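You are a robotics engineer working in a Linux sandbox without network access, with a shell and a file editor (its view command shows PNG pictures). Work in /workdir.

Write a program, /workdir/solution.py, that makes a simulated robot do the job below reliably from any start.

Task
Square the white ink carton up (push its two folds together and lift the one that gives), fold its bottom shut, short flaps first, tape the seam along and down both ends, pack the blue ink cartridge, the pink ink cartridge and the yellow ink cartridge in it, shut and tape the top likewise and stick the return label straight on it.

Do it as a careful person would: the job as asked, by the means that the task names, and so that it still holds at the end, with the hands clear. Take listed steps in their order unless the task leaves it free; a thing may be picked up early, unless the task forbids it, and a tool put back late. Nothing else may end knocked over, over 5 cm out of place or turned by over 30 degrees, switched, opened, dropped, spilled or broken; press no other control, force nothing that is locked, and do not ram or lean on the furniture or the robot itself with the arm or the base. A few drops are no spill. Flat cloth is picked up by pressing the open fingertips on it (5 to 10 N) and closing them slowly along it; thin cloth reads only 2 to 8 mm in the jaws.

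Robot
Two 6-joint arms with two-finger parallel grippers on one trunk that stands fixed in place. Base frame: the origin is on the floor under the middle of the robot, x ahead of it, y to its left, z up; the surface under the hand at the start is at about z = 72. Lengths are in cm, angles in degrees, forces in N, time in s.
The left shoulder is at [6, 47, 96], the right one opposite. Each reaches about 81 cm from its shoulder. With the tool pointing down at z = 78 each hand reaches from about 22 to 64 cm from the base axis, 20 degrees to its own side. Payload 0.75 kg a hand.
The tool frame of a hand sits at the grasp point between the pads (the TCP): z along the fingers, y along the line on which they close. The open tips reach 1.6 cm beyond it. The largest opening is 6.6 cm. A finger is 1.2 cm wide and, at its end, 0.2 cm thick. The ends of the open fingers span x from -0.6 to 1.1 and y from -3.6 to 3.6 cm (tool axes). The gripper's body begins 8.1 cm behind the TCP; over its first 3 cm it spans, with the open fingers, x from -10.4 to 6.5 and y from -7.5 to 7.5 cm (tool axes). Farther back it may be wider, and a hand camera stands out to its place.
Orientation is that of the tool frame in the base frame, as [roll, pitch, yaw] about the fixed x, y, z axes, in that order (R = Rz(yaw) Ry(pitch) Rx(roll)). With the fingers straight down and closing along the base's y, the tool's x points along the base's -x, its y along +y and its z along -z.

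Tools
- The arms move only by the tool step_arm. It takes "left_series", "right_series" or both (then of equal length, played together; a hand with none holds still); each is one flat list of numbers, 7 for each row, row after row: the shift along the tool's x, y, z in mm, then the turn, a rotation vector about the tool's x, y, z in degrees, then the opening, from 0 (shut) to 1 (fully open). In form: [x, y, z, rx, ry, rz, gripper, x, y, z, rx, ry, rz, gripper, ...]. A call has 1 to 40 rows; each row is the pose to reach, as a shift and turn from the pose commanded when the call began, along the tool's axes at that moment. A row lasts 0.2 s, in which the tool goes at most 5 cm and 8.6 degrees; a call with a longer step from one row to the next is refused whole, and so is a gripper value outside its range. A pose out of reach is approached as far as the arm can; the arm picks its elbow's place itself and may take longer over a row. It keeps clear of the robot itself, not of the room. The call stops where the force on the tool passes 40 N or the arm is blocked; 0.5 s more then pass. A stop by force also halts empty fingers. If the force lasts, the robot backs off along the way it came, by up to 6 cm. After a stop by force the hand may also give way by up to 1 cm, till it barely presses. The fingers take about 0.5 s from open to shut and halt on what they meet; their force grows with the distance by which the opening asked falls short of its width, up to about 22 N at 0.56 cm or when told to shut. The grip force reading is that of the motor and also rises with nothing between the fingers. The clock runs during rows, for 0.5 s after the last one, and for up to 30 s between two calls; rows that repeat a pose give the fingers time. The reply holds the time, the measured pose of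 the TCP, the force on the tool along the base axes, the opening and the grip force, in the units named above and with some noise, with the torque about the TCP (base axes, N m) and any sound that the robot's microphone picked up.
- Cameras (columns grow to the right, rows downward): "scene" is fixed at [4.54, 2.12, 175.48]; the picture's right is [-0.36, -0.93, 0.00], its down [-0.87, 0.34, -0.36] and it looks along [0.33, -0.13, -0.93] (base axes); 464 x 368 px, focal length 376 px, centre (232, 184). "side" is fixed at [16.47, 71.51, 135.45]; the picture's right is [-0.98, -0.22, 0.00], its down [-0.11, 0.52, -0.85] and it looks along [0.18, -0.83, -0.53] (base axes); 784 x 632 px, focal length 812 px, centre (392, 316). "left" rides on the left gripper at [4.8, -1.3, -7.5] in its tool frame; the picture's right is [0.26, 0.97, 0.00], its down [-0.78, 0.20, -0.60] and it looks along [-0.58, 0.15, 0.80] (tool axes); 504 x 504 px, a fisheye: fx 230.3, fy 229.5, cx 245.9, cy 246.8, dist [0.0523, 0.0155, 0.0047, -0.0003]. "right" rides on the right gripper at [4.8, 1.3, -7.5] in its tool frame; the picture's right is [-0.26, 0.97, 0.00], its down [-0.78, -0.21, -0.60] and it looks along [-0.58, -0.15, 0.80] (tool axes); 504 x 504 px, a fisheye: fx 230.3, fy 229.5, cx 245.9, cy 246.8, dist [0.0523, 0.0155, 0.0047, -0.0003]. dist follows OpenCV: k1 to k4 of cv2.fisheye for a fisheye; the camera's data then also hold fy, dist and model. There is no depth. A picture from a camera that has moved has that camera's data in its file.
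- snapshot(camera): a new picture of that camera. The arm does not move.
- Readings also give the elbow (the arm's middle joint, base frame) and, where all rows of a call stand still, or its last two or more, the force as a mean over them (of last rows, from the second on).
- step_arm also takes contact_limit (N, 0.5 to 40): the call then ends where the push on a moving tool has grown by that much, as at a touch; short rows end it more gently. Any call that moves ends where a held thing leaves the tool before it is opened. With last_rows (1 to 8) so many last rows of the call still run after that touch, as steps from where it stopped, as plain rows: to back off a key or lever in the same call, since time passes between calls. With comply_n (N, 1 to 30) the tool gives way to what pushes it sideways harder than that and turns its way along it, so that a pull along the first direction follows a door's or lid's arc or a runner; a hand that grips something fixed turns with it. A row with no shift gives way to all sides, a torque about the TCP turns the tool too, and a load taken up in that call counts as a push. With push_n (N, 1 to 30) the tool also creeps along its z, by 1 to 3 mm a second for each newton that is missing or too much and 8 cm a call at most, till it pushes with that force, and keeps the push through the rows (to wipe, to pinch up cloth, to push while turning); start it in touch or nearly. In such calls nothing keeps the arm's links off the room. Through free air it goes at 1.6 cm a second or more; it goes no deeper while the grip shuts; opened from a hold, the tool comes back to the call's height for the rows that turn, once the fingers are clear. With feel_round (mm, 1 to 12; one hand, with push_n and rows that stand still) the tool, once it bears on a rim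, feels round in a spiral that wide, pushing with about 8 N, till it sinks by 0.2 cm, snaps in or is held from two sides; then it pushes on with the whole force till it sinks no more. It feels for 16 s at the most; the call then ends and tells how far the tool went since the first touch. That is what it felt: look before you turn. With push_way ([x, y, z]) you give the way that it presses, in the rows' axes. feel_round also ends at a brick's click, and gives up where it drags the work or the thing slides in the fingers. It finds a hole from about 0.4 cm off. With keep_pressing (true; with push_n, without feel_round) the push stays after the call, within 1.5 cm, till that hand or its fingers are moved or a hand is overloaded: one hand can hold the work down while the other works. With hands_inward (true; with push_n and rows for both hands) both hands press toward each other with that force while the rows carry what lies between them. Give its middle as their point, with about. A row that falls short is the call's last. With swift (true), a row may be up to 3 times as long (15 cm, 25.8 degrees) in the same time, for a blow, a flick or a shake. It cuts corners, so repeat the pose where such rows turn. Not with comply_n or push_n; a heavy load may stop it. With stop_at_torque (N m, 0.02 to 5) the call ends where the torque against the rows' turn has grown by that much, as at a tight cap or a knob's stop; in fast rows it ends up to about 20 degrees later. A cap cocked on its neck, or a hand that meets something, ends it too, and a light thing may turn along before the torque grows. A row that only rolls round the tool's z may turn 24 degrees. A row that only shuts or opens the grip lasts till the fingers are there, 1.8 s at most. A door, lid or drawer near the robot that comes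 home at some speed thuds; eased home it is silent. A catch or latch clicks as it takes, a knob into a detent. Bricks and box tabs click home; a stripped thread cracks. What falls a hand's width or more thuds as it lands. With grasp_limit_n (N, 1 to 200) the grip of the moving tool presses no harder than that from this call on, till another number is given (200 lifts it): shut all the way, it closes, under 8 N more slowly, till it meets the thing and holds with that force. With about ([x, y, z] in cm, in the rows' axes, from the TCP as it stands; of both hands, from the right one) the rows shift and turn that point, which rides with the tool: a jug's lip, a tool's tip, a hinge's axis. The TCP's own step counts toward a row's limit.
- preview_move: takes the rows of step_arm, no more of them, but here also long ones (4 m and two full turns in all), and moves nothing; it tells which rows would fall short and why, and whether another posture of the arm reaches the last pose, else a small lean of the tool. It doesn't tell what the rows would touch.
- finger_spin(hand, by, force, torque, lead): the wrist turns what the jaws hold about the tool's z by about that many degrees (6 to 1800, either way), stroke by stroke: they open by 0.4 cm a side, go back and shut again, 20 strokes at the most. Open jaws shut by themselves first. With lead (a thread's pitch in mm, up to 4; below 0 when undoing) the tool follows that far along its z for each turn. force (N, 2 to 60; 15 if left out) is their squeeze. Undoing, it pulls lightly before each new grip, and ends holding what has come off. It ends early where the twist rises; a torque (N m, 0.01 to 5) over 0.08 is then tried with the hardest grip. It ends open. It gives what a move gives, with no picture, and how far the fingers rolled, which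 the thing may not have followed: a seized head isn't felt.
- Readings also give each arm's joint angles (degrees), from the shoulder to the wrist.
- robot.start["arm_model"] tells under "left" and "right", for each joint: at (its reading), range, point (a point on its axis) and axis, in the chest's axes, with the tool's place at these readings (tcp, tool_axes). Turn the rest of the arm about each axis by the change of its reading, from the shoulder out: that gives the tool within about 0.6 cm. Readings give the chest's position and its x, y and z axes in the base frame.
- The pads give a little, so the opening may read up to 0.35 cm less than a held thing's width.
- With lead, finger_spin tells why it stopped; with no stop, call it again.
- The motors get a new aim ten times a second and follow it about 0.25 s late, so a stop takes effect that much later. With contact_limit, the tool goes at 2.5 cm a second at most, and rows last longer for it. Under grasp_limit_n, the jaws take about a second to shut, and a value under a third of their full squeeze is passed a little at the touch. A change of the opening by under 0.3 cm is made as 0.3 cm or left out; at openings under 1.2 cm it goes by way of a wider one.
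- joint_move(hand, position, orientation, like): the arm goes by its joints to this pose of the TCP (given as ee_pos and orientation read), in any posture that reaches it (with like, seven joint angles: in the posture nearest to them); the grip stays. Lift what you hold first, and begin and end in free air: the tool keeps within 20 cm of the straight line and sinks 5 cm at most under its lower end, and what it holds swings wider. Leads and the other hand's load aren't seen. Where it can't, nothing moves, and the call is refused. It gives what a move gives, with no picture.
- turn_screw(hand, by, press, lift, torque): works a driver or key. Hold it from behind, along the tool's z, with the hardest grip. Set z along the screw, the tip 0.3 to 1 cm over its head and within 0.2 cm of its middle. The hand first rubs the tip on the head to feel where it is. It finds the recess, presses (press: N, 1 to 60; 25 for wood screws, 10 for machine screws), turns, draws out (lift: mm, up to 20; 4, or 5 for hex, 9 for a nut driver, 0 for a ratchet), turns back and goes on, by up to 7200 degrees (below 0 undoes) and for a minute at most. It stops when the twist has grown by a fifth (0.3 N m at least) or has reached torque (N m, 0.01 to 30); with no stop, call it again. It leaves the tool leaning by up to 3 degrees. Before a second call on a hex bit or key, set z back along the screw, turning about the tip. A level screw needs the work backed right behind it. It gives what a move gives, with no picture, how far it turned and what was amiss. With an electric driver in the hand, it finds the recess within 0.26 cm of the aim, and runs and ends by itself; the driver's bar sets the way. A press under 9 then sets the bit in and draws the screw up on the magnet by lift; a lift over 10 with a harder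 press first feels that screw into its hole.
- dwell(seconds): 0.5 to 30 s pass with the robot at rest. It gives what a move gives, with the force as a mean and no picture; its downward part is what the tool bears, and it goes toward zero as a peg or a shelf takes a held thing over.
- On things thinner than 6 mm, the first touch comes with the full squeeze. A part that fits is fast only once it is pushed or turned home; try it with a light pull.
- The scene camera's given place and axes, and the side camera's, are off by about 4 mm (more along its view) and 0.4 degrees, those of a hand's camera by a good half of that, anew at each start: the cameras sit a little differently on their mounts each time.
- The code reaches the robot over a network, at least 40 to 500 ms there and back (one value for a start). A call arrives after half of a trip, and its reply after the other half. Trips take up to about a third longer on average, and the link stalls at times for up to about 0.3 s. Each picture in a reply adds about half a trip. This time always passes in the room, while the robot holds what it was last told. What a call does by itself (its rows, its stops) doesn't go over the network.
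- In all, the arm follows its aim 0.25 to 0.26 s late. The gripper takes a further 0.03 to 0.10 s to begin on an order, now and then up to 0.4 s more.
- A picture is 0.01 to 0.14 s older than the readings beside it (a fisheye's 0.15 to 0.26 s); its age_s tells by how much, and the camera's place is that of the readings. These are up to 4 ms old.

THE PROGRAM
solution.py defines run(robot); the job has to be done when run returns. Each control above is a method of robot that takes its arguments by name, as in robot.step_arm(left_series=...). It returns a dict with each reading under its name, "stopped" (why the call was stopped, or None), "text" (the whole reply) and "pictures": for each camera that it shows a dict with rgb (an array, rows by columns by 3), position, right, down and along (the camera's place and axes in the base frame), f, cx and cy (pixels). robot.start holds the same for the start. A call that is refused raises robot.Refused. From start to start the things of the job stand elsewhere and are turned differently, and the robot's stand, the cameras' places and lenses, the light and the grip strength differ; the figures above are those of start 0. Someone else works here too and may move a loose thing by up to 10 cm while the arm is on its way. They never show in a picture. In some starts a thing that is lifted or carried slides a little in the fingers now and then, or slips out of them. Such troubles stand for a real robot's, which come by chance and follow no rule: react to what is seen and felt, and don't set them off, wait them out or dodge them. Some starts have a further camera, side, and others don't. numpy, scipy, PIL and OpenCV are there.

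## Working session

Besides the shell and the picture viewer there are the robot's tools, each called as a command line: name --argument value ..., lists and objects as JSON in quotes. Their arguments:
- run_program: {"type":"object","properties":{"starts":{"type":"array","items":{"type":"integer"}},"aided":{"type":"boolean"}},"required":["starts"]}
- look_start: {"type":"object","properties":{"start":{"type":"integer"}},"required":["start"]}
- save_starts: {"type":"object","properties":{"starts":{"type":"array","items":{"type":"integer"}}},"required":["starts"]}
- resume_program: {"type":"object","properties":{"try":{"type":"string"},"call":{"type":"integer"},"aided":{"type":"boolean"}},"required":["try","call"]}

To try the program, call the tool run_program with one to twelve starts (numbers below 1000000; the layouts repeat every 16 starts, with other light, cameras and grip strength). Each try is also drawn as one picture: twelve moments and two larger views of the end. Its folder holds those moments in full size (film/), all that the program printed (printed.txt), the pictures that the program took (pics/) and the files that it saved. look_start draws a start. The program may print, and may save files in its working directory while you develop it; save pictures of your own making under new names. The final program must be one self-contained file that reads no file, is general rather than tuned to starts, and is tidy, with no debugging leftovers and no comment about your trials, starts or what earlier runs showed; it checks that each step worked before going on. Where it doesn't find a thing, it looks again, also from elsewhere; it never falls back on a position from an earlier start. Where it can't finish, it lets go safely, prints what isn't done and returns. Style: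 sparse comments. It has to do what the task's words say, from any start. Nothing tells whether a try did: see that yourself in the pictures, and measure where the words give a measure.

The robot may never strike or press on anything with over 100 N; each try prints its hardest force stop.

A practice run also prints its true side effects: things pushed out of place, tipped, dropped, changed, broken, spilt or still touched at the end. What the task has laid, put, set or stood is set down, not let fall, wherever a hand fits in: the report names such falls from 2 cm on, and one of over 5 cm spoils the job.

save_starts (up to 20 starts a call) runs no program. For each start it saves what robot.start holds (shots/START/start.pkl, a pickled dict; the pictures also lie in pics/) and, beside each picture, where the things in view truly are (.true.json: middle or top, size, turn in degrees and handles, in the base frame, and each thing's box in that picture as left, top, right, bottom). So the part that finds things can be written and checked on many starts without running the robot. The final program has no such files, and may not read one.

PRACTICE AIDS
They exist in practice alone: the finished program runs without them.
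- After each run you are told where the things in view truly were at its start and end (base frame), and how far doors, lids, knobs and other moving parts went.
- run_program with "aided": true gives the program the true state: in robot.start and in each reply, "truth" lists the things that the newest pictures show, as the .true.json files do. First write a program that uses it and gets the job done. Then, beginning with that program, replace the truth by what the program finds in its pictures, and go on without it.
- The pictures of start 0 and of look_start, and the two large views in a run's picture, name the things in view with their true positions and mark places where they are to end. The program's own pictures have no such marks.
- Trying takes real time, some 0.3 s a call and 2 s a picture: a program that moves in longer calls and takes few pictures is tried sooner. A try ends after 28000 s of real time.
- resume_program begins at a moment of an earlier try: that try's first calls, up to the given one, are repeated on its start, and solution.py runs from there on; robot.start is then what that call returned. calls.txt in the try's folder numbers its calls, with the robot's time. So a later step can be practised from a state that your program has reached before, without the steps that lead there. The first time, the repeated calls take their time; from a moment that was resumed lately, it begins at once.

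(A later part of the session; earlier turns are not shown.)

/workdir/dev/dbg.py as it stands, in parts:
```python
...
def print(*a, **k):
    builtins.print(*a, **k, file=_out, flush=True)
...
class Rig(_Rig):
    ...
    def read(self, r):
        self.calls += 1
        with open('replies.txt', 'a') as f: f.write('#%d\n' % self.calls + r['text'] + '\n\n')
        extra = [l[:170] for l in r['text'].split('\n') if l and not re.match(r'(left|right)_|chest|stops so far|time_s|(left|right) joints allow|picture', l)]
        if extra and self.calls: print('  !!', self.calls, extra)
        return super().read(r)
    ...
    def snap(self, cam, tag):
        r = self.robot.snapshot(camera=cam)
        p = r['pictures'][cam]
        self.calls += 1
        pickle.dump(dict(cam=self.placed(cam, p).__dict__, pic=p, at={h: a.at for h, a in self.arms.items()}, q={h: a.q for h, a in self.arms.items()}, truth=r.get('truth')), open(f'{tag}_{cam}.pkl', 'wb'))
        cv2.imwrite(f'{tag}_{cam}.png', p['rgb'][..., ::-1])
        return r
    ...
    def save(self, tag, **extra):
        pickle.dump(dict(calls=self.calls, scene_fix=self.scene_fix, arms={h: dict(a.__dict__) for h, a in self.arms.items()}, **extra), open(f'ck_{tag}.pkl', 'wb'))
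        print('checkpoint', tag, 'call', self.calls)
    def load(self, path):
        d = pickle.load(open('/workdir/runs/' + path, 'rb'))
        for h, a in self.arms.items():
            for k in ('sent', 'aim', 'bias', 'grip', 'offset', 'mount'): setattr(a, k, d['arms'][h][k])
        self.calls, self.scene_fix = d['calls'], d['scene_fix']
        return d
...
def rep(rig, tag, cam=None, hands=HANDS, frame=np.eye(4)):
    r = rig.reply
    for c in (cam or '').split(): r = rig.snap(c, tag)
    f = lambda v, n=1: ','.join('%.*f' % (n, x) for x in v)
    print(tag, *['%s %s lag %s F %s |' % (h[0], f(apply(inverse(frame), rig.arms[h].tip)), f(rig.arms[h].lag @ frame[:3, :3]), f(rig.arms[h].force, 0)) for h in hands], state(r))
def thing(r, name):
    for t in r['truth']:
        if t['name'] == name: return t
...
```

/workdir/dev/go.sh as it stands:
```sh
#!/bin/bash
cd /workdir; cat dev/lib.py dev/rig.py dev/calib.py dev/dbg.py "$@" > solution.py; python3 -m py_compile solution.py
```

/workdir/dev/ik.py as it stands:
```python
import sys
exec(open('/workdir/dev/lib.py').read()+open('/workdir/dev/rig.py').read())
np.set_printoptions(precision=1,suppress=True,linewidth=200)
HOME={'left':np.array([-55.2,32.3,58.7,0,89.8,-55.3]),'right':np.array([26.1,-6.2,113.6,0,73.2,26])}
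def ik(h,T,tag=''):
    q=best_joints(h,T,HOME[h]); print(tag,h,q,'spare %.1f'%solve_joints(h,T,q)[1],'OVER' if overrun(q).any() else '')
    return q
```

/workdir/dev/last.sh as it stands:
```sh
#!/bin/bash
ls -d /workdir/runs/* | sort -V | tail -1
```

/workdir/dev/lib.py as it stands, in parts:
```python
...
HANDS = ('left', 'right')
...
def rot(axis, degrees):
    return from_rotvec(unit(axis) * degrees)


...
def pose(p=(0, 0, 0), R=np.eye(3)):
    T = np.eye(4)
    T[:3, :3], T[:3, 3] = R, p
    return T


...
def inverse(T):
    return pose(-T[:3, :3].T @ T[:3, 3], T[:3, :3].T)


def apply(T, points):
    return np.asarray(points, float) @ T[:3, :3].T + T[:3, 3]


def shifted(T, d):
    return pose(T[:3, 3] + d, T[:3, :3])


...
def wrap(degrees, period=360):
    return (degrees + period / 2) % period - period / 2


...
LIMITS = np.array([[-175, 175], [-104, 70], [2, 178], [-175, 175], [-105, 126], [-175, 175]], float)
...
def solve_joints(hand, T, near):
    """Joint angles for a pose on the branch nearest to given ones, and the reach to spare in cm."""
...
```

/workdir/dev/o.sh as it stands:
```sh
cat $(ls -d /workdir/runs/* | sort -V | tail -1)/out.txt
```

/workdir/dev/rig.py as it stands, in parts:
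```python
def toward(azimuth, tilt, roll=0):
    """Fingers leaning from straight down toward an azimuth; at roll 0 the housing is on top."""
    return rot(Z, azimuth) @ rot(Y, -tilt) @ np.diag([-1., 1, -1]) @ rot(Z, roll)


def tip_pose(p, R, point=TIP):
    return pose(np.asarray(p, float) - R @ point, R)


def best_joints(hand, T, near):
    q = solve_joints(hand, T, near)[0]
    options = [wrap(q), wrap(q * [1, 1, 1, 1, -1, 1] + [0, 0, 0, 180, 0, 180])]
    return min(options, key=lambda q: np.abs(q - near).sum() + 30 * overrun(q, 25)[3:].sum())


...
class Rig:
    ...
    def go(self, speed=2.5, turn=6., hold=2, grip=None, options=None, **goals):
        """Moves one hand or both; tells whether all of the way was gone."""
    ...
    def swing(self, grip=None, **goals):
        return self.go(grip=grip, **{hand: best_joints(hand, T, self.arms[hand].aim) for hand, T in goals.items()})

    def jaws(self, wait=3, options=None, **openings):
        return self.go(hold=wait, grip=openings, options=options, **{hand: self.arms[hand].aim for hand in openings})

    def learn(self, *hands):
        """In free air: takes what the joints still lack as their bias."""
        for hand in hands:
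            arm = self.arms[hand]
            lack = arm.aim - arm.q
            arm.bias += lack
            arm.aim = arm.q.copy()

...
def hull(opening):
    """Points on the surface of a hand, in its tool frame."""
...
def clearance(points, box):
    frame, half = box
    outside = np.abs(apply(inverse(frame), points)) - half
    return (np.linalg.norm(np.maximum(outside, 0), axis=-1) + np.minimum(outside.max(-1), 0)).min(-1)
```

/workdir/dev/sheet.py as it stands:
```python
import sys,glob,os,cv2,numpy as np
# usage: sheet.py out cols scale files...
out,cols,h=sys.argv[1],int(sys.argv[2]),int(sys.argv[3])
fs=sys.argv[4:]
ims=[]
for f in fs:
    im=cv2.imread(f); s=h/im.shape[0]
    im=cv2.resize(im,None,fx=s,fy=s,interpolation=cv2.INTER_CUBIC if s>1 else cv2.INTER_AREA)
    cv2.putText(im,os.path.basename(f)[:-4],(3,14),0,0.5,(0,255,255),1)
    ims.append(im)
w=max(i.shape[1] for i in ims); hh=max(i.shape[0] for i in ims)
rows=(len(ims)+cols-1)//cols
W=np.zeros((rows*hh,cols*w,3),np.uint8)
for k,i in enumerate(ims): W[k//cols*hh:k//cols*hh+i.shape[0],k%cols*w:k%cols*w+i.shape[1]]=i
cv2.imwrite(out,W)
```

View /workdir/v/a.png

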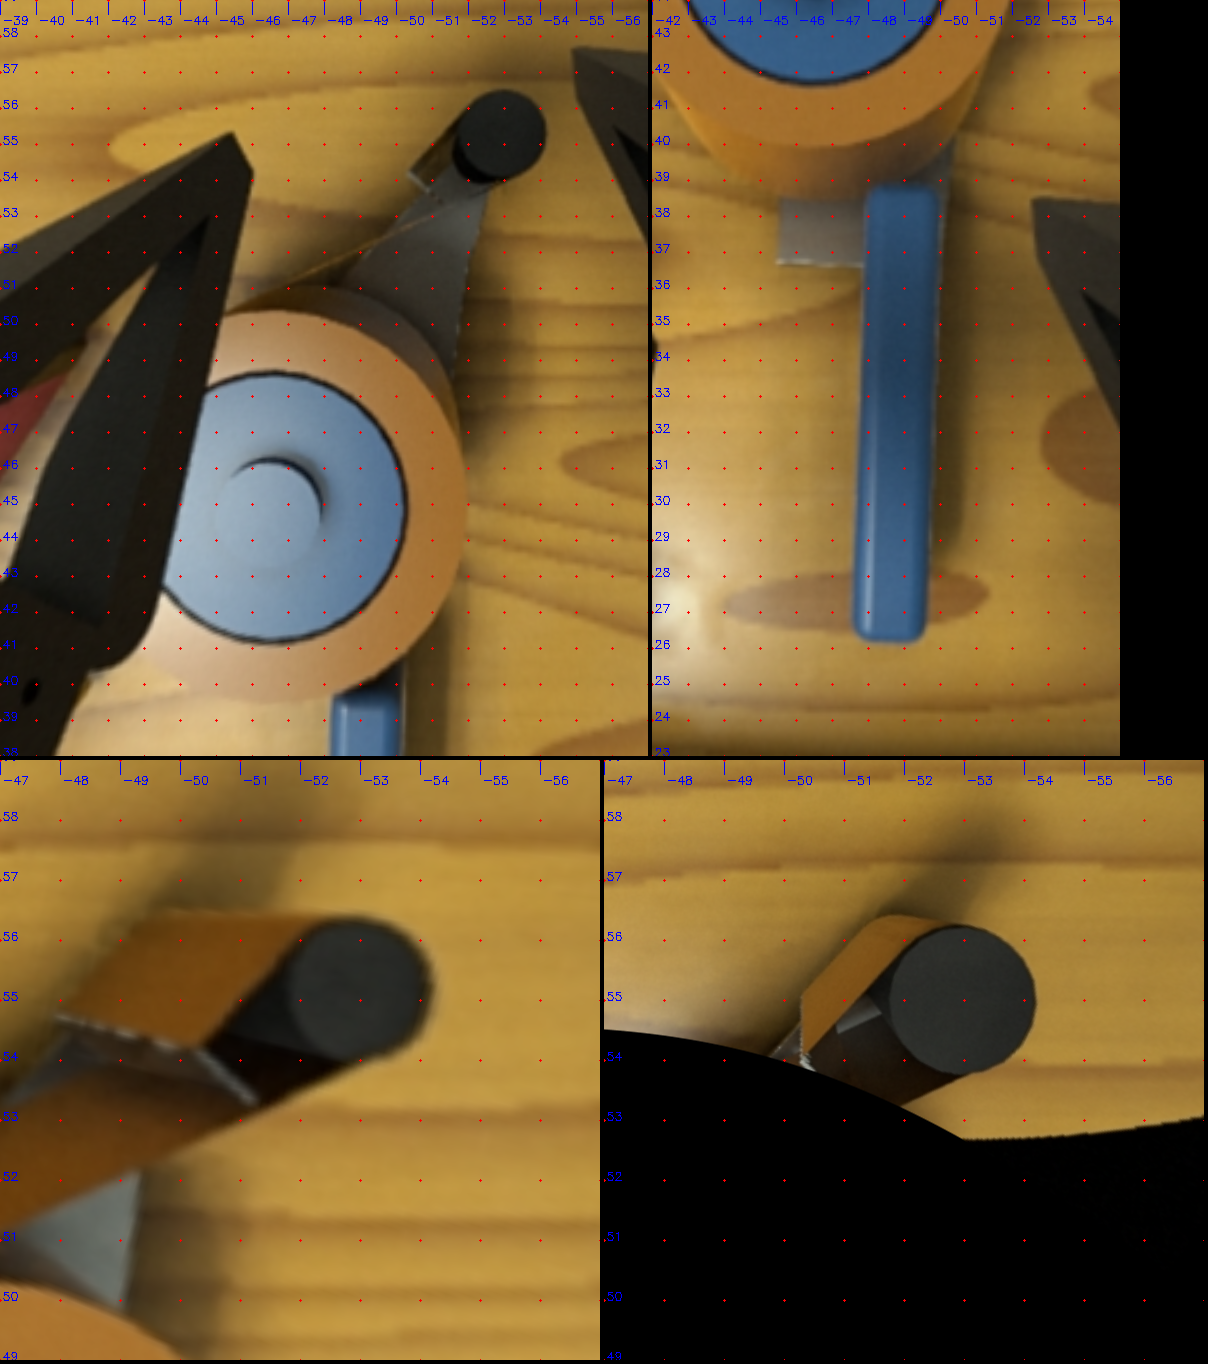

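```bash
cd /workdir; cat >> dev/dbg.py <<'E'
def gun_state(rig, r):
    t = thing(r, 'blue tape gun')
    if t: print('   gun', t['centre'], t['yaw'], t['tilt'], 'in tool', apply(inverse(rig.right.at), [t['centre'], t.get('handles', [t['centre']])[0]]).ravel())
E
cat > dev/e15.py <<'E'
def run(robot):
    rig = Rig(robot)
    rig.load('018_start0/ck_cal.pkl')
    G = pose([55.15, -52.9, 74.9], rot(Z, -2))
    HOLD = pose([-18.8, 3.4, -.6], np.diag([1., -1, -1]))
    T = G @ HOLD
    def R(t, c='scene'):
        rep(rig, t, None, hands=['right'])
        for k in c.split(): r = rig.snap(k, t)
        gun_state(rig, r)
        print('   q', rig.right.q, rig.right.opening, rig.reply['right_ft_torque'])
    q = solve_joints('right', shifted(T, Z * 12), np.array([0, 0, 110, 0, 76, -150.]))[0]
    print(q)
    rig.go(right=q, grip={'right': .7})
    rig.go(right=shifted(T, Z * 4)); rig.learn('right')
    rig.go(right=T, speed=1)
    R('at', 'right scene')
    rig.jaws(right=0, wait=5)
    R('grip')
    rig.go(right=shifted(T, Z * 2), speed=.5)
    R('up2')
    rig.go(right=shifted(T, Z * 12), speed=1)
    R('up12', 'right side scene')
    rig.read(robot.dwell(seconds=3))
    R('dwell')
    rig.save('gun')
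E
dev/go.sh dev/e15.py
```

```text
(no output)
```

resume_program --try "018_start0" --call 27 --aided true

```text
start 0: the program ran to its end; ended at 79 s after 15 calls; force stops 0; side effects: ink gun is still touched; picture: runs/025_start0/film.png
truly, at the start (base frame, cm): white ink carton middle [37.8, 0.0, 72.2], turned -90.0 degrees; blue ink cartridge middle [24.3, -34.0, 74.6], turned 3.0 degrees; white ink carton inside top [33.3, 0.0, 79.8], turned -90.0 degrees; pink ink cartridge middle [45.3, -34.6, 74.6], turned -123.0 degrees; yellow ink cartridge middle [35.0, -33.7, 74.6], turned 21.0 degrees; return label middle [45.3, 25.5, 79.5], turned -90.0 degrees; white ink carton left wall middle [37.8, 3.5, 72.8], turned to 2.0 degrees (shut 90.0, open 0.0); white ink carton left bottom flap middle [29.3, 3.5, 72.8], turned to 0.0 degrees (shut 90.0, open 0.0); white ink carton front bottom flap middle [28.9, 0.0, 72.2], turned to 0.0 degrees (shut 90.0, open 0.0); white ink carton left top flap middle [46.3, 3.5, 72.8], turned to 0.0 degrees (shut 90.0, open 0.0); blue tape gun middle [41.2, -47.3, 74.9], turned -2.0 degrees; white ink carton front top flap middle [46.7, 0.0, 72.2], turned to 0.0 degrees (shut 90.0, open 0.0); white ink carton right bottom flap middle [29.3, -18.5, 72.4], turned to -0.0 degrees (shut 90.0, open 0.0); white ink carton back wall middle [37.8, -15.0, 73.1], turned to 178.0 degrees (shut 90.0, open 0.0); white ink carton back bottom flap middle [28.9, -15.0, 73.1], turned to 0.0 degrees (shut 90.0, open 0.0); label feeder middle [47.9, 25.5, 75.7], turned -90.0 degrees
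truly, at the end (base frame, cm): white ink carton middle [37.8, 0.0, 72.2], turned -90.0 degrees; blue ink cartridge middle [24.3, -34.0, 74.6], turned 3.0 degrees; white ink carton inside top [33.3, 0.0, 79.8], turned -90.0 degrees; pink ink cartridge middle [45.3, -34.6, 74.6], turned -123.0 degrees; yellow ink cartridge middle [35.0, -33.7, 74.6], turned 21.0 degrees; return label middle [45.3, 25.5, 79.5], turned -90.0 degrees; blue tape gun middle [40.9, -47.1, 76.9], turned -3.0 degrees; white ink carton right wall middle [37.8, -18.5, 72.4], turned to 2.0 degrees (shut 90.0, open 0.0); white ink carton back wall middle [37.8, -15.0, 73.1], turned to 178.0 degrees (shut 90.0, open 0.0); white ink carton back bottom flap middle [28.9, -15.0, 73.1], turned to 0.0 degrees (shut 90.0, open 0.0); white ink carton back top flap middle [46.7, -15.0, 73.1], turned to 0.0 degrees (shut 90.0, open 0.0)
truly, parts that move: white ink carton left wall turns from 90 (shut) to 0 (open) degrees: 2 at the start, 2 to 2 on the way, 2 at the end; white ink carton left bottom flap turns from 90 (shut) to 0 (open) degrees: 0 at the start, 0 to 0 on the way, 0 at the end; white ink carton front bottom flap turns from 90 (shut) to 0 (open) degrees: 0 at the start, 0 to 0 on the way, 0 at the end; white ink carton left top flap turns from 90 (shut) to 0 (open) degrees: 0 at the start, 0 to 0 on the way, 0 at the end; white ink carton front top flap turns from 90 (shut) to 0 (open) degrees: 0 at the start, 0 to 0 on the way, 0 at the end; white ink carton right bottom flap turns from 90 (shut) to 0 (open) degrees: -0 at the start, -0 to -0 on the way, -0 at the end; white ink carton back wall turns from 90 (shut) to 0 (open) degrees: 178 at the start, 178 to 178 on the way, 178 at the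 end; white ink carton back bottom flap turns from 90 (shut) to 0 (open) degrees: 0 at the start, 0 to 0 on the way, 0 at the end
```

```bash
cd /workdir; dev/o.sh; d=$(dev/last.sh); python3 dev/sheet.py v/a.png 2 504 $d/up12_side.png $d/up12_right.png
```

```text
[  -3.47    3.19  127.      0.     49.82 -181.47]
  !! limits right [ -12.    -30.    112.      0.     49.82 -181.47] [ -3.47   3.19 127.     0.    85.     0.  ]
  !! 28 ['right hand out of reach, approached as far as the arm can: row 36 (row 36: joint 6 at its end (1 is at the shoulder); short by 0.5 cm and 2.0 degrees)']
  !! limits right [  -3.47    3.19  127.      0.     33.65 -181.47] [  -3.47   15.82  130.53    0.     49.82 -181.47]
  !! limits right [  -3.47   16.48  130.6    -0.76   26.12 -181.47] [  -2.35   23.28  130.72    0.     33.51 -177.85]
at r 36.9,-48.9,72.8 lag -0.0,0.1,-0.1 F -0,0,-0 |  C=[37.8, 0.0, 72.2]/-90/0
   gun [41.2, -47.3, 74.9] -2.0 0 in tool [ 4.61 -1.76 -0.55 -4.82  0.03 -0.52]
   q [  -2.75   23.08  130.6    -2.86   26.21 -177.85] 4.59 [-0.01, -0.15, -0.05]
  !! limits right [  -3.47   23.28  130.61    0.     26.12 -181.47] [  -3.47   23.28  130.61    0.     26.12 -181.47]
grip r 36.9,-48.9,72.8 lag -0.1,0.0,-0.1 F 1,2,3 |  C=[37.8, 0.0, 72.2]/-90/0
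   gun [41.2, -47.3, 74.9] -3.0 0 in tool [ 4.58 -1.75 -0.55 -4.76 -0.14 -0.54]
   q [  -2.75   23.08  130.6    -2.56   26.01 -177.85] 2.19 [0.03, 0.25, -0.02]
  !! limits right [  -3.47   19.48  130.61    0.     26.12 -181.47] [  -3.47   23.28  130.71    0.     29.81 -181.47]
up2 r 36.4,-48.8,74.3 lag 0.4,-0.1,0.4 F 3,-0,-5 |  C=[37.8, 0.0, 72.2]/-90/0
   gun [40.9, -47.1, 76.0] -3.0 5 in tool [ 4.71 -1.87 -0.17 -4.63 -0.13 -0.9 ]
   q [  -2.55   20.08  130.9    -2.46   29.81 -177.85] 2.19 [-0.11, 0.3, -0.06]
  !! limits right [  -3.47    3.19  127.      0.     29.81 -181.47] [  -3.47   19.48  130.71    0.     49.82 -181.47]
  !! 37 ['right hand out of reach, approached as far as the arm can: row 2 (row 2: joint 6 at its end (1 is at the shoulder); short by 1.2 cm and 1.0 degrees)']
up12 r 36.3,-48.8,75.3 lag 0.5,-0.1,1.4 F 2,-0,-6 |  C=[37.8, 0.0, 72.2]/-90/0
   gun [40.9, -47.1, 76.8] -3.0 8 in tool [ 4.82 -1.86 -0.06 -4.54 -0.1  -1.22]
   q [  -2.45   18.28  130.8    -2.36   32.11 -177.85] 2.19 [-0.08, 0.23, -0.07]
dwell r 36.5,-48.8,75.4 lag 0.4,-0.1,1.2 F 1,0,-5 |  C=[37.8, 0.0, 72.2]/-90/0
   gun [40.9, -47.1, 76.9] -3.0 9 in tool [ 4.7  -1.83 -0.   -4.56 -0.09 -1.21]
   q [  -2.45   18.08  130.8    -2.36   32.01 -177.85] 2.19 [-0.13, 0.12, -0.09]
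checkpoint gun call 42
```

View /workdir/v/a.png

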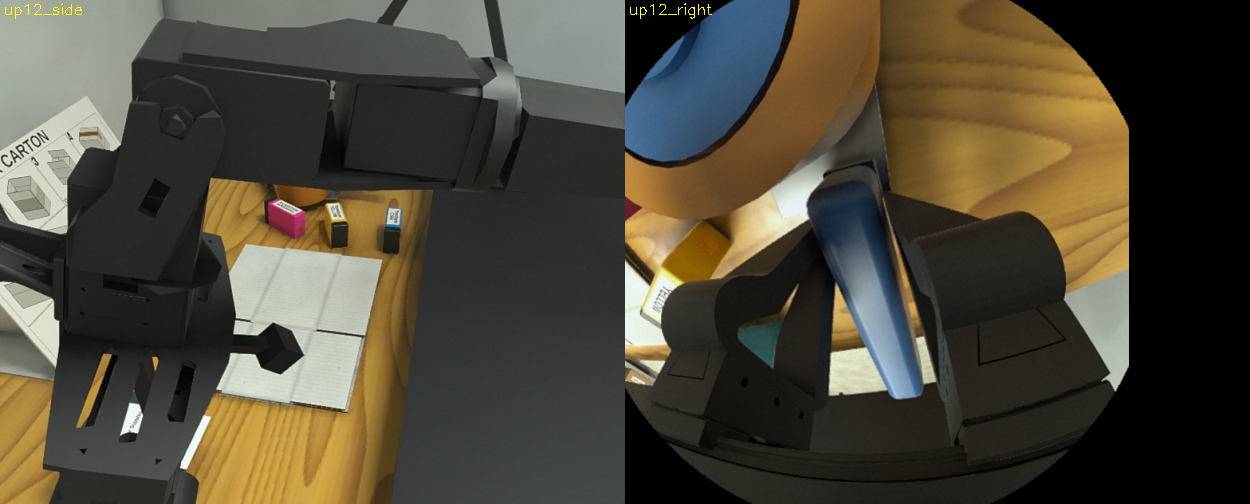

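```bash
cd /workdir; grep -h "right_grip_force\|^#" runs/025_start0/replies.txt | tr '\n' ' '; cat > dev/e15.py <<'E'
def run(robot):
    rig = Rig(robot)
    rig.load('018_start0/ck_cal.pkl')
    G = pose([55.15, -52.9, 74.9], rot(Z, -2))
    HOLD = pose([-18.4, 3.4, -.9], np.diag([-1., 1, -1]))
    T = G @ HOLD
    def R(t, c='scene'):
        for k in c.split(): r = rig.snap(k, t)
        print(t, rig.right.tip, 'lag', rig.right.lag, rig.right.force, rig.right.opening, rig.reply['right_grip_force'], rig.reply['right_ft_torque'])
        gun_state(rig, r)
    rig.swing(right=shifted(T, Z * 12), grip={'right': .7})
    rig.go(right=shifted(T, Z * 4)); rig.learn('right')
    rig.go(right=T, speed=1)
    R('at', 'right scene')
    rig.jaws(right=0, wait=5)
    R('grip')
    for z in (2, 4, 7, 10, 14, 18, 22):
        rig.go(right=shifted(T, Z * z + X * z * z / 50), speed=.8)
        R('up%d' % z)
    R('up', 'right side scene')
    rig.read(robot.dwell(seconds=5))
    R('dwell')
    rig.save('gun')
E
dev/go.sh dev/e15.py
```

```text
#0 right_grip_force: 0.1 #28 right_grip_force: 0.1 #29 right_grip_force: 0.1 #30 right_grip_force: 0.1 #33 right_grip_force: 22.1 #35 right_grip_force: 21.9 #37 right_grip_force: 21.9 #41 right_grip_force: 21.2 
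```

resume_program --try "018_start0" --call 27 --aided true

```text
start 0: the program ran to its end; ended at 93 s after 26 calls; force stops 0; side effects: ink gun is still touched; picture: runs/026_start0/film.png
truly, at the start (base frame, cm): white ink carton middle [37.8, 0.0, 72.2], turned -90.0 degrees; blue ink cartridge middle [24.3, -34.0, 74.6], turned 3.0 degrees; white ink carton inside top [33.3, 0.0, 79.8], turned -90.0 degrees; pink ink cartridge middle [45.3, -34.6, 74.6], turned -123.0 degrees; yellow ink cartridge middle [35.0, -33.7, 74.6], turned 21.0 degrees; return label middle [45.3, 25.5, 79.5], turned -90.0 degrees; white ink carton left wall middle [37.8, 3.5, 72.8], turned to 2.0 degrees (shut 90.0, open 0.0); white ink carton left bottom flap middle [29.3, 3.5, 72.8], turned to 0.0 degrees (shut 90.0, open 0.0); white ink carton front bottom flap middle [28.9, 0.0, 72.2], turned to 0.0 degrees (shut 90.0, open 0.0); white ink carton left top flap middle [46.3, 3.5, 72.8], turned to 0.0 degrees (shut 90.0, open 0.0); blue tape gun middle [41.2, -47.3, 74.9], turned -2.0 degrees; white ink carton front top flap middle [46.7, 0.0, 72.2], turned to 0.0 degrees (shut 90.0, open 0.0); white ink carton right bottom flap middle [29.3, -18.5, 72.4], turned to -0.0 degrees (shut 90.0, open 0.0); white ink carton back wall middle [37.8, -15.0, 73.1], turned to 178.0 degrees (shut 90.0, open 0.0); white ink carton back bottom flap middle [28.9, -15.0, 73.1], turned to 0.0 degrees (shut 90.0, open 0.0); label feeder middle [47.9, 25.5, 75.7], turned -90.0 degrees
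truly, at the end (base frame, cm): white ink carton middle [37.8, 0.0, 72.2], turned -90.0 degrees; blue ink cartridge middle [24.3, -34.0, 74.6], turned 3.0 degrees; white ink carton inside top [33.3, 0.0, 79.8], turned -90.0 degrees; pink ink cartridge middle [45.3, -34.6, 74.6], turned -123.0 degrees; yellow ink cartridge middle [35.0, -33.7, 74.6], turned 21.0 degrees; return label middle [45.3, 25.5, 79.5], turned -90.0 degrees; blue tape gun middle [51.0, -47.4, 95.4], turned -2.0 degrees; white ink carton right top flap middle [46.3, -18.5, 72.4], turned to -0.0 degrees (shut 90.0, open 0.0); white ink carton right wall middle [37.8, -18.5, 72.4], turned to 2.0 degrees (shut 90.0, open 0.0); white ink carton back top flap middle [46.7, -15.0, 73.1], turned to 0.0 degrees (shut 90.0, open 0.0); white ink carton back wall middle [37.8, -15.0, 73.1], turned to 178.0 degrees (shut 90.0, open 0.0); white ink carton right bottom flap middle [29.3, -18.5, 72.4], turned to -0.0 degrees (shut 90.0, open 0.0); white ink carton back bottom flap middle [28.9, -15.0, 73.1], turned to 0.0 degrees (shut 90.0, open 0.0)
truly, parts that move: white ink carton left wall turns from 90 (shut) to 0 (open) degrees: 2 at the start, 2 to 2 on the way, 2 at the end; white ink carton left bottom flap turns from 90 (shut) to 0 (open) degrees: 0 at the start, 0 to 0 on the way, 0 at the end; white ink carton front bottom flap turns from 90 (shut) to 0 (open) degrees: 0 at the start, 0 to 0 on the way, 0 at the end; white ink carton left top flap turns from 90 (shut) to 0 (open) degrees: 0 at the start, 0 to 0 on the way, 0 at the end; white ink carton front top flap turns from 90 (shut) to 0 (open) degrees: 0 at the start, 0 to 0 on the way, 0 at the end; white ink carton right bottom flap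 turns from 90 (shut) to 0 (open) degrees: -0 at the start, -0 to -0 on the way, -0 at the end; white ink carton back wall turns from 90 (shut) to 0 (open) degrees: 178 at the start, 178 to 178 on the way, 178 at the end; white ink carton back bottom flap turns from 90 (shut) to 0 (open) degrees: 0 at the start, 0 to 0 on the way, 0 at the end
```

```bash
cd /workdir; dev/o.sh; d=$(dev/last.sh); python3 dev/sheet.py v/a.png 3 450 $d/up_scene.png $d/at_right.png $d/up_right.png
```

```text
at [ 36.48 -48.92  72.3 ] lag [0.05 0.07 0.1 ] [ 0.4  0.3 -0.3] 4.59 0.1 [0.0, 0.04, 0.02]
   gun [41.2, -47.3, 74.9] -2.0 0 in tool [-4.29  1.81 -1.01  5.14  0.04 -0.98]
grip [ 36.48 -48.82  72.32] lag [ 0.05 -0.03  0.08] [-0.6  1.2  0.5] 2.19 22.1 [-0.21, 0.03, -0.03]
   gun [41.2, -47.2, 74.9] -3.0 0 in tool [-4.3   1.82 -0.98  5.04  0.16 -0.96]
up2 [ 36.33 -48.88  74.01] lag [0.28 0.03 0.39] [ 2.2 -0.5 -5.7] 2.19 22.0 [-0.1, 0.22, 0.0]
   gun [41.1, -47.2, 76.1] -3.0 6 in tool [-4.32  1.87 -0.56  4.93  0.2  -1.33]
up4 [ 36.37 -48.9   76.01] lag [0.48 0.05 0.39] [ 1.3 -1.  -6.3] 2.19 21.6 [-0.07, 0.28, -0.01]
   gun [41.3, -47.1, 77.7] -2.0 10 in tool [-4.48  1.98 -0.19  4.79  0.23 -1.71]
up7 [ 37.32 -48.85  78.82] lag [0.19 0.   0.58] [ 2.7 -0.7 -6.3] 2.19 21.7 [-0.07, 0.28, 0.0]
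   gun [42.2, -47.1, 80.5] -2.0 10 in tool [-4.42  1.94 -0.16  4.84  0.18 -1.7 ]
up10 [ 38.11 -48.97  81.72] lag [0.42 0.12 0.68] [ 1.4  0.1 -4.6] 2.19 22.5 [-0.08, 0.4, 0.01]
   gun [43.1, -47.1, 83.4] -2.0 10 in tool [-4.53  2.05 -0.18  4.74  0.21 -1.69]
up14 [ 40.18 -49.04  85.64] lag [0.27 0.19 0.76] [ 5.1  0.3 -5.7] 2.19 21.5 [-0.11, 0.44, 0.0]
   gun [45.1, -47.2, 87.3] -2.0 11 in tool [-4.46  2.03 -0.16  4.8   0.16 -1.68]
up18 [ 42.62 -49.16  89.81] lag [0.39 0.32 0.59] [-3.5  0.8 -5.6] 2.19 22.1 [-0.07, 0.15, -0.02]
   gun [47.5, -47.4, 91.4] -2.0 11 in tool [-4.42  1.95 -0.1   4.75  0.18 -1.7 ]
up22 [ 46.01 -49.16  93.77] lag [0.2  0.31 0.63] [ 1.1 -0.5 -2.7] 2.19 22.1 [-0.05, 0.45, 0.02]
   gun [50.9, -47.4, 95.4] -2.0 11 in tool [-4.44  1.96 -0.13  4.73  0.17 -1.65]
up [ 46.01 -49.16  93.77] lag [0.2  0.31 0.63] [ 1.1 -0.5 -2.7] 2.19 22.1 [-0.05, 0.45, 0.02]
   gun [50.9, -47.4, 95.4] -2.0 11 in tool [-4.44  1.96 -0.13  4.73  0.17 -1.65]
dwell [ 46.06 -49.2   93.78] lag [0.15 0.35 0.62] [ 1.3  0.2 -3.8] 2.19 21.8 [-0.08, 0.4, -0.01]
   gun [51.0, -47.4, 95.4] -2.0 11 in tool [-4.48  2.01 -0.1   4.77  0.2  -1.76]
checkpoint gun call 53
```

View /workdir/v/a.png

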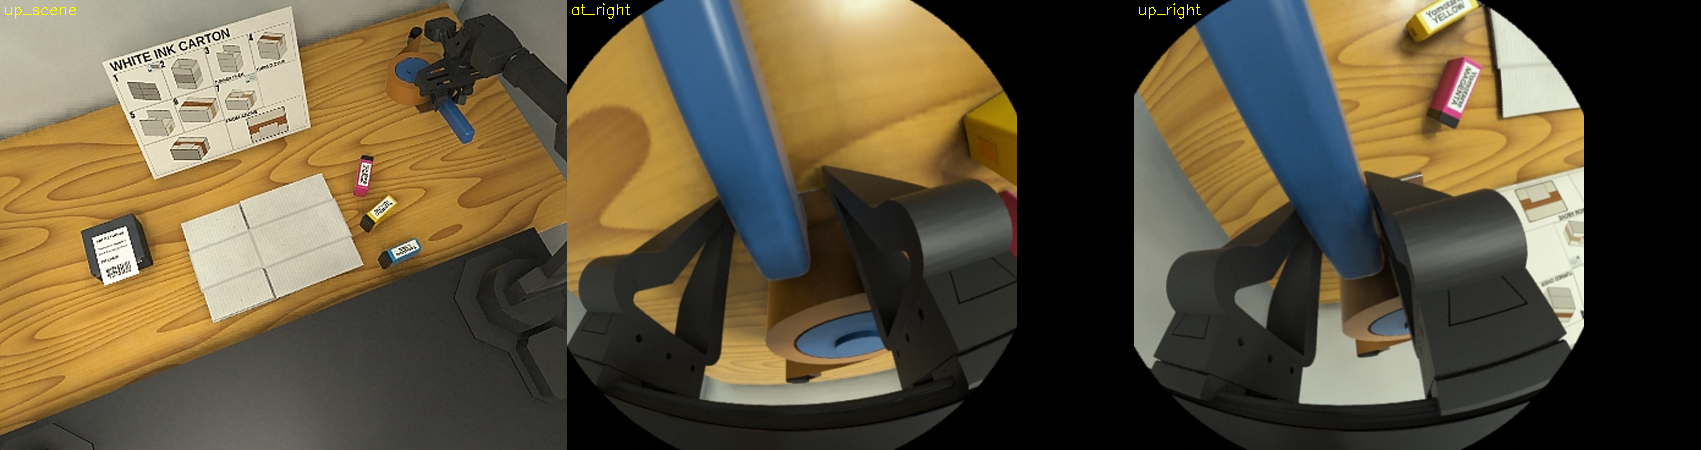

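```bash
cd /workdir; cat > /tmp/s.py <<'E'
exec(open('/workdir/dev/ik.py').read())
import itertools
def gunpose(p, psi, lam):
    t = rot(Z, psi) @ X
    l = math.radians(lam)
    u = -(math.cos(l) * Z + math.sin(l) * t); v = -(math.cos(l) * t - math.sin(l) * Z)
    return pose(p, np.column_stack([u, v, np.cross(u, v)]))
def hold(flip, beta, u=-18.4):
    R = rot(Y, -beta) @ np.diag([-1., 1, -1]) @ rot(Z, 180 * flip)
    return pose([u, 3.4, -.9], R)
def evalu(cx, cy, psi, flip, beta, top, path):
    t = rot(Z, psi) @ X
    H = hold(flip, beta)
    best = None
    for br in (0, 1):
        Q = []; sp = []; cl = []
        q = None
        for s, dz, lam in path:
            T = gunpose(np.array([cx, cy, top + dz]) + t * s, psi, lam) @ H
            if q is None:
                q = wrap(solve_joints('right', T, np.zeros(6))[0])
                if br: q = wrap(q * [1, 1, 1, 1, -1, 1] + [0, 0, 0, 180, 0, 180])
            q, spare = solve_joints('right', T, q)
            Q.append(q); sp.append(spare)
            P = apply(T, hull(.3))
            cl.append(min(clearance(P, (pose([-10, 0, 80]), np.array([25, 70, 3.5]))), clearance(P, (pose([65, -6, 84]), np.array([8, 18, 13]))), P[:, 2].min() - 78))
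        Q = np.array(Q)
        m = np.minimum(Q - LIMITS[:, 0], LIMITS[:, 1] - Q).min()
        sing = np.abs(Q[:, 4]).min() if np.ptp(np.sign(Q[:, 4])) == 0 else 0
        sc = min(m / 10, min(sp) / 2, min(cl) / 2, sing / 12)
        if best is None or sc > best[0]: best = (sc, Q, min(sp), min(cl))
    return best
path = [(-12.5, -5, 0), (-12.5, 1, 10), (-6, 1, 20), (0, 1, 30), (6, 1, 40), (12.5, 1, 55), (12.5, -7, 60), (12.5, -7, 40)]
if __name__ == '__main__':
  for (cx, cy) in ((38, -12), (38, -4), (42,-12)):
    print('carton', cx, cy)
    for flip in (0, 1):
        for beta in (-20, 0, 20, 45, 70, 90):
            print('flip', flip, 'beta %3d' % beta, ' '.join('%4d' % psi if min(evalu(cx, cy, psi, flip, beta, top, path)[0] for top in (82.4, 89.6)) > .8 else '   .' for psi in range(-180, 180, 15)))
E
python3 /tmp/s.py
```

```text
carton 38 -12
flip 0 beta -20    .    .    .    .    .    .    .    .    .    .    .    .    .    .    .    .    .    .    .    .    .    .    .    .
flip 0 beta   0    .    .    .    .    .    .    .    .    .    .    .    .    .    .    .    .    .    .    .    .    .    .    .    .
flip 0 beta  20    .    .    .    .    .    .    .    .    .    .    .    .    .    .    .    .    .    .    .    .    .    .    .    .
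flip 0 beta  45    .    .    .    .    .    .    .    .    .    .    .    .    .    .    .    .    .    .    .    .    .    .    .    .
flip 0 beta  70    .    .    .    .    .    .    .    .    .    .    .    .    .    .    .    .    .    .    .    .    .    .    .    .
flip 0 beta  90    .    .    .    .    .    .    .    .    .    .    .    .    .    .    .    .    .    .    .    .    .    .    .    .
flip 1 beta -20    .    .    .    .    .    .    .    .    .    .    .    .    .    .    .    .    .    .    .    .    .    .    .    .
flip 1 beta   0    .    .    .    .    .    .    .    .    .    .    .    .    .    .    .    .    .    .    .    .    .    .    .    .
flip 1 beta  20    .    .    .    .    .    .    .    .    .    .    .    .    .    .    .    .    .    .    .    .    .    .    .    .
flip 1 beta  45    .    .    .    .    .    .    .    .    .    .    .    .    .    .    .    .    .    .    .    .    .    .    .    .
flip 1 beta  70    .    .    .    .    .    .    .    .    .    .    .    .    .    .    .    .    .    .    .    .    .    .    .    .
flip 1 beta  90    .    .    .    .    .    .    .    .    .    .    .    .    .    .    .    .    .    .    .    .    .    .    .    .
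carton 38 -4
flip 0 beta -20    .    .    .    .    .    .    .    .    .    .    .    .    .    .    .    .    .    .    .    .    .    .    .    .
flip 0 beta   0    .    .    .    .    .    .    .    .    .    .    .    .    .    .    .    .    .    .    .    .    .    .    .    .
flip 0 beta  20    .    .    .    .    .    .    .    .    .    .    .    .    .    .    .    .    .    .    .    .    .    .    .    .
flip 0 beta  45    .    .    .    .    .    .    .    .    .    .    .    .    .    .    .    .    .    .    .    .    .    .    .    .
flip 0 beta  70    .    .    .    .    .    .    .    .    .    .    .    .    .    .    .    .    .    .    .    .    .    .    .    .
flip 0 beta  90    .    .    .    .    .    .    .    .    .    .    .    .    .    .    .    .    .    .    .    .    .    .    .    .
flip 1 beta -20    .    .    .    .    .    .    .    .    .    .    .    .    .    .    .    .    .    .    .    .    .    .    .    .
flip 1 beta   0    .    .    .    .    .    .    .    .    .    .    .    .    .    .    .    .    .    .    .    .    .    .    .    .
flip 1 beta  20    .    .    .    .    .    .    .    .    .    .    .    .    .    .    .    .    .    .    .    .    .    .    .    .
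flip 1 beta  45    .    .    .    .    .    .    .    .    .    .    .    .    .    .    .    .    .    .    .    .    .    .    .    .
flip 1 beta  70    .    .    .    .    .    .    .    .    .    .    .    .    .    .    .    .    .    .    .    .    .    .    .    .
flip 1 beta  90    .    .    .    .    .    .    .    .    .    .    .    .    .    .    .    .    .    .    .    .    .    .    .    .
carton 42 -12
flip 0 beta -20    .    .    .    .    .    .    .    .    .    .    .    .    .    .    .    .    .    .    .    .    .    .    .    .
flip 0 beta   0    .    .    .    .    .    .    .    .    .    .    .    .    .    .    .    .    .    .    .    .    .    .    .    .
flip 0 beta  20    .    .    .    .    .    .    .    .    .    .    .    .    .    .    .    .    .    .    .    .    .    .    .    .
flip 0 beta  45    .    .    .    .    .    .    .    .    .    .    .    .    .    .    .    .    .    .    .    .    .    .    .    .
flip 0 beta  70    .    .    .    .    .    .    .    .    .    .    .    .    .    .    .    .    .    .    .    .    .    .    .    .
flip 0 beta  90    .    .    .    .    .    .    .    .    .    .    .    .    .    .    .    .    .    .    .    .    .    .    .    .
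flip 1 beta -20    .    .    .    .    .    .    .    .    .    .    .    .    .    .    .    .    .    .    .    .    .    .    .    .
flip 1 beta   0    .    .    .    .    .    .    .    .    .    .    .    .    .    .    .    .    .    .    .    .    .    .    .    .
flip 1 beta  20    .    .    .    .    .    .    .    .    .    .    .    .    .    .    .    .    .    .    .    .    .    .    .    .
flip 1 beta  45    .    .    .    .    .    .    .    .    .    .    .    .    .    .    .    .    .    .    .    .    .    .    .    .
flip 1 beta  70    .    .    .    .    .    .    .    .    .    .    .    .    .    .    .    .    .    .    .    .    .    .    .    .
flip 1 beta  90    .    .    .    .    .    .    .    .    .    .    .    .    .    .    .    .    .    .    .    .    .    .    .    .
```

```bash
cd /workdir; cat > /tmp/s2.py <<'E'
__name__='x'
exec(open('/tmp/s.py').read())
for flip in (0,1):
  for beta in (0,20,45,90):
    res=[]
    for cx in (32,38,44):
      for cy in (-16,-8,0):
        for psi in range(-180,180,15):
            e=[evalu(cx,cy,psi,flip,beta,top,path) for top in (82.4,89.6)]
            res.append((min(x[0] for x in e),cx,cy,psi,e))
    res.sort(key=lambda r:-r[0])
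    for r in res[:2]:
        print(flip,beta,'%.2f'%r[0],r[1:4],[('%.1f'%x[2],'%.1f'%x[3]) for x in r[4]], r[4][0][1][0], r[4][0][1][-2])
E
python3 /tmp/s2.py
```

```text
0 0 0.52 (38, -16, 105) [('7.6', '1.0'), ('8.3', '7.2')] [  31.2   10.8  151.3 -163.1   72.9   -5.1] [  82.7   59.3   69.2 -104.3   72.7 -109.3]
0 0 0.52 (44, -16, 105) [('6.5', '2.0'), ('7.2', '8.4')] [  24.3   15.8  140.4 -169.8   66.5   -4.1] [  76.3   61.2   64.9 -107.9   67.2 -110.3]
0 20 0.13 (38, -16, 105) [('2.1', '2.1'), ('2.3', '6.8')] [  30.3   -4.6  147.  -154.    34.5  -16.5] [  83.8   68.7   41.6  -82.    83.2 -132. ]
0 20 -0.11 (32, -16, -135) [('2.2', '-0.2'), ('1.0', '1.2')] [ 30.7  56.9  42.3  67.6 100.1  76.3] [-16.9  24.2 158.6  46.   78.2 -63.6]
0 45 -0.25 (32, -16, -135) [('1.9', '-0.5'), ('-0.2', '5.4')] [35.2 50.9 39.9 44.5 96.4 82.5] [-37.1   9.6 172.5  49.4  67.9 -69.5]
0 45 -0.42 (38, -16, -165) [('3.4', '-0.8'), ('1.2', '4.6')] [23.8 45.6 49.8 45.2 80.  92.4] [105.2  10.2 175.   40.  -73.3 115.8]
0 90 1.59 (32, -16, -75) [('6.2', '6.8'), ('3.2', '14.0')] [65.5 31.6 63.5  0.  84.9 50.5] [-17.8  26.5 112.6  46.8  86.  -56.5]
0 90 1.42 (32, -16, -60) [('9.1', '6.8'), ('5.9', '14.0')] [68.7 24.8 74.8  0.  80.5 38.7] [ -9.1  39.6  86.9  42.8  98.2 -50.9]
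1 0 0.88 (44, -16, 105) [('6.5', '2.0'), ('7.2', '8.4')] [ 24.3  15.8 140.4  10.2 -66.5  -4.1] [  76.3   61.2   64.9   72.1  -67.2 -110.3]
1 0 0.52 (38, -16, 105) [('7.6', '1.0'), ('8.3', '7.6')] [ 31.2  10.8 151.3  16.9 -72.9  -5.1] [  82.7   59.3   69.2   75.7  -72.7 -109.3]
1 20 0.13 (38, -16, 105) [('2.1', '3.4'), ('2.3', '8.0')] [ 30.3  -4.6 147.   26.  -34.5 -16.5] [  83.8   68.7   41.6   98.   -83.2 -132. ]
1 20 0.00 (44, -16, 120) [('9.6', '3.4'), ('9.6', '7.0')] [ 15.2  10.  126.9 -29.2 -29.4  20.8] [  83.    52.1   76.7   85.5  -68.7 -113.6]
1 45 0.45 (44, -16, 120) [('2.0', '4.6'), ('1.2', '7.3')] [ 17.1   8.  111.9  30.4  18.2 -38.3] [ 83.1  65.5  40.8 -69.   87.9  38.9]
1 45 0.22 (38, -16, 120) [('2.4', '0.4'), ('1.7', '6.8')] [ 20.4  -1.5 124.2  28.4  14.3 -34.4] [ 88.9  64.   43.8 -67.3  92.5  42.3]
1 90 0.65 (32, -16, -180) [('4.3', '1.3'), ('1.4', '8.5')] [ 37.3  36.6  54.9   0.   88.5 -52.7] [119.5  24.4 116.7 -49.4  83.   56.6]
1 90 0.65 (32, -16, 165) [('6.8', '1.3'), ('3.8', '8.5')] [ 33.7  30.   66.1   0.   83.8 -41.3] [110.6  37.1  91.7 -44.9  94.6  50.6]
```

```bash
cd /workdir; cat >> dev/dbg.py <<'E'
def gunpose(p, psi, lam):
    t = rot(Z, psi) @ X
    l = math.radians(lam)
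    u = -(math.cos(l) * Z + math.sin(l) * t); v = -(math.cos(l) * t - math.sin(l) * Z)
    return pose(p, np.column_stack([u, v, np.cross(u, v)]))
E
cat > dev/e16.py <<'E'
def run(robot):
    rig = Rig(robot)
    rig.load('026_start0/ck_gun.pkl')
    GT = pose([-18.5, -3.2, 2.25], rot(Y, 9.6) @ np.diag([-1., 1, -1]))
    psi = 112
    t = rot(Z, psi) @ X
    P = lambda s, z, lam: gunpose(np.array([42, -21, 74.4 + z]) + t * s, psi, lam) @ inverse(GT)
    def R(t, c='scene'):
        print(t, 'roller', (rig.right.at @ GT)[:3, 3], 'lag', (rig.right.goal @ GT - rig.right.at @ GT)[:3, 3], rig.right.force, rig.right.opening, rig.reply['right_ft_torque'], rig.right.q)
        for k in c.split(): r = rig.snap(k, t)
        if c: gun_state(rig, r)
    rig.go(right=shifted(rig.right.goal, Z * 10))
    q = solve_joints('right', P(0, 12, 15), np.array([30, 10, 140, -140, 70, -30.]))[0]
    print(q)
    RL = toward(-100, 0, 0)
    rig.go(right=q, left=best_joints('left', tip_pose([47, 9, 85], RL), rig.left.aim), grip={'left': 0})
    R('hi', 'right side scene')
    rig.go(right=P(0, 2, 15), left=tip_pose([47, 9, 74], RL), speed=1.2)
    rig.learn(*HANDS)
    R('lo', 'left right scene')
    rig.save('lo')
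E
dev/go.sh dev/e16.py
```

```text
(no output)
```

resume_program --try "026_start0" --call 53 --aided true

```text
start 0: the program ran to its end; ended at 109 s after 9 calls; force stops 0; side effects: ink gun is still touched; picture: runs/027_start0/film.png
truly, at the start (base frame, cm): white ink carton middle [37.8, 0.0, 72.2], turned -90.0 degrees; blue ink cartridge middle [24.3, -34.0, 74.6], turned 3.0 degrees; white ink carton inside top [33.3, 0.0, 79.8], turned -90.0 degrees; pink ink cartridge middle [45.3, -34.6, 74.6], turned -123.0 degrees; yellow ink cartridge middle [35.0, -33.7, 74.6], turned 21.0 degrees; return label middle [45.3, 25.5, 79.5], turned -90.0 degrees; white ink carton left wall middle [37.8, 3.5, 72.8], turned to 2.0 degrees (shut 90.0, open 0.0); white ink carton left bottom flap middle [29.3, 3.5, 72.8], turned to 0.0 degrees (shut 90.0, open 0.0); white ink carton front bottom flap middle [28.9, 0.0, 72.2], turned to 0.0 degrees (shut 90.0, open 0.0); white ink carton left top flap middle [46.3, 3.5, 72.8], turned to 0.0 degrees (shut 90.0, open 0.0); blue tape gun middle [41.2, -47.3, 74.9], turned -2.0 degrees; white ink carton front top flap middle [46.7, 0.0, 72.2], turned to 0.0 degrees (shut 90.0, open 0.0); white ink carton right bottom flap middle [29.3, -18.5, 72.4], turned to -0.0 degrees (shut 90.0, open 0.0); white ink carton back wall middle [37.8, -15.0, 73.1], turned to 178.0 degrees (shut 90.0, open 0.0); white ink carton back bottom flap middle [28.9, -15.0, 73.1], turned to 0.0 degrees (shut 90.0, open 0.0); label feeder middle [47.9, 25.5, 75.7], turned -90.0 degrees
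truly, at the end (base frame, cm): white ink carton middle [37.8, 0.0, 72.2], turned -90.0 degrees; blue ink cartridge middle [24.3, -34.0, 74.6], turned 3.0 degrees; white ink carton inside top [33.3, 0.0, 79.8], turned -90.0 degrees; pink ink cartridge middle [45.3, -34.6, 74.6], turned -123.0 degrees; yellow ink cartridge middle [35.0, -33.7, 74.6], turned 21.0 degrees; return label middle [45.3, 25.5, 79.5], turned -90.0 degrees; white ink carton left top flap middle [46.3, 3.5, 72.8], turned to 0.0 degrees (shut 90.0, open 0.0); blue tape gun middle [42.5, -22.1, 90.9], turned -71.0 degrees; white ink carton front top flap middle [46.7, 0.0, 72.2], turned to 0.0 degrees (shut 90.0, open 0.0); white ink carton left wall middle [37.8, 3.5, 72.8], turned to 2.0 degrees (shut 90.0, open 0.0); label feeder middle [47.9, 25.5, 75.7], turned -90.0 degrees; white ink carton left bottom flap middle [29.3, 3.5, 72.8], turned to 0.0 degrees (shut 90.0, open 0.0); white ink carton front bottom flap middle [28.9, 0.0, 72.2], turned to 0.0 degrees (shut 90.0, open 0.0); white ink carton back wall middle [37.8, -15.0, 73.1], turned to 178.0 degrees (shut 90.0, open 0.0); white ink carton back top flap middle [46.7, -15.0, 73.1], turned to 0.0 degrees (shut 90.0, open 0.0); white ink carton back bottom flap middle [28.9, -15.0, 73.1], turned to 0.0 degrees (shut 90.0, open 0.0)
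truly, parts that move: white ink carton left wall turns from 90 (shut) to 0 (open) degrees: 2 at the start, 2 to 2 on the way, 2 at the end; white ink carton left bottom flap turns from 90 (shut) to 0 (open) degrees: 0 at the start, 0 to 0 on the way, 0 at the end; white ink carton front bottom flap turns from 90 (shut) to 0 (open) degrees: 0 at the start, 0 to 0 on the way, 0 at the end; white ink carton left top flap turns from 90 (shut) to 0 (open) degrees: 0 at the start, 0 to 0 on the way, 0 at the end; white ink carton front top flap turns from 90 (shut) to 0 (open) degrees: 0 at the start, 0 to 0 on the way, 0 at the end; white ink carton right bottom flap turns from 90 (shut) to 0 (open) degrees: -0 at the start, -0 to -0 on the way, -0 at the end; white ink carton back wall turns from 90 (shut) to 0 (open) degrees: 178 at the start, 178 to 178 on the way, 178 at the end; white ink carton back bottom flap turns from 90 (shut) to 0 (open) degrees: 0 at the start, 0 to 0 on the way, 0 at the end
```

```bash
cd /workdir; dev/o.sh; d=$(dev/last.sh); python3 dev/sheet.py v/a.png 2 480 $d/hi_side.png $d/lo_scene.png $d/lo_left.png $d/lo_right.png
```

```text
[  50.53   -4.44  131.19 -126.52   39.29  -55.93]
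hi roller [ 41.66 -20.85  85.73] lag [ 0.34 -0.15  0.67] [ 0.8  2.5 -5.2] 2.19 [0.22, -0.03, -0.1] [  50.55   -3.92  131.5  -126.86   39.21  -54.75]
   gun [42.4, -21.9, 100.8] -71.0 88 in tool [-4.4   1.78 -0.02  4.81 -0.04 -1.65]
lo roller [ 41.74 -21.07  75.8 ] lag [-0.01 -0.    0.01] [ 1.   2.1 -5.5] 2.19 [0.24, -0.08, -0.07] [  50.25   12.68  137.   -142.26   54.71  -33.15]
   gun [42.5, -22.1, 90.9] -71.0 88 in tool [-4.38  1.81 -0.01  4.83  0.03 -1.63]
checkpoint lo call 62
```

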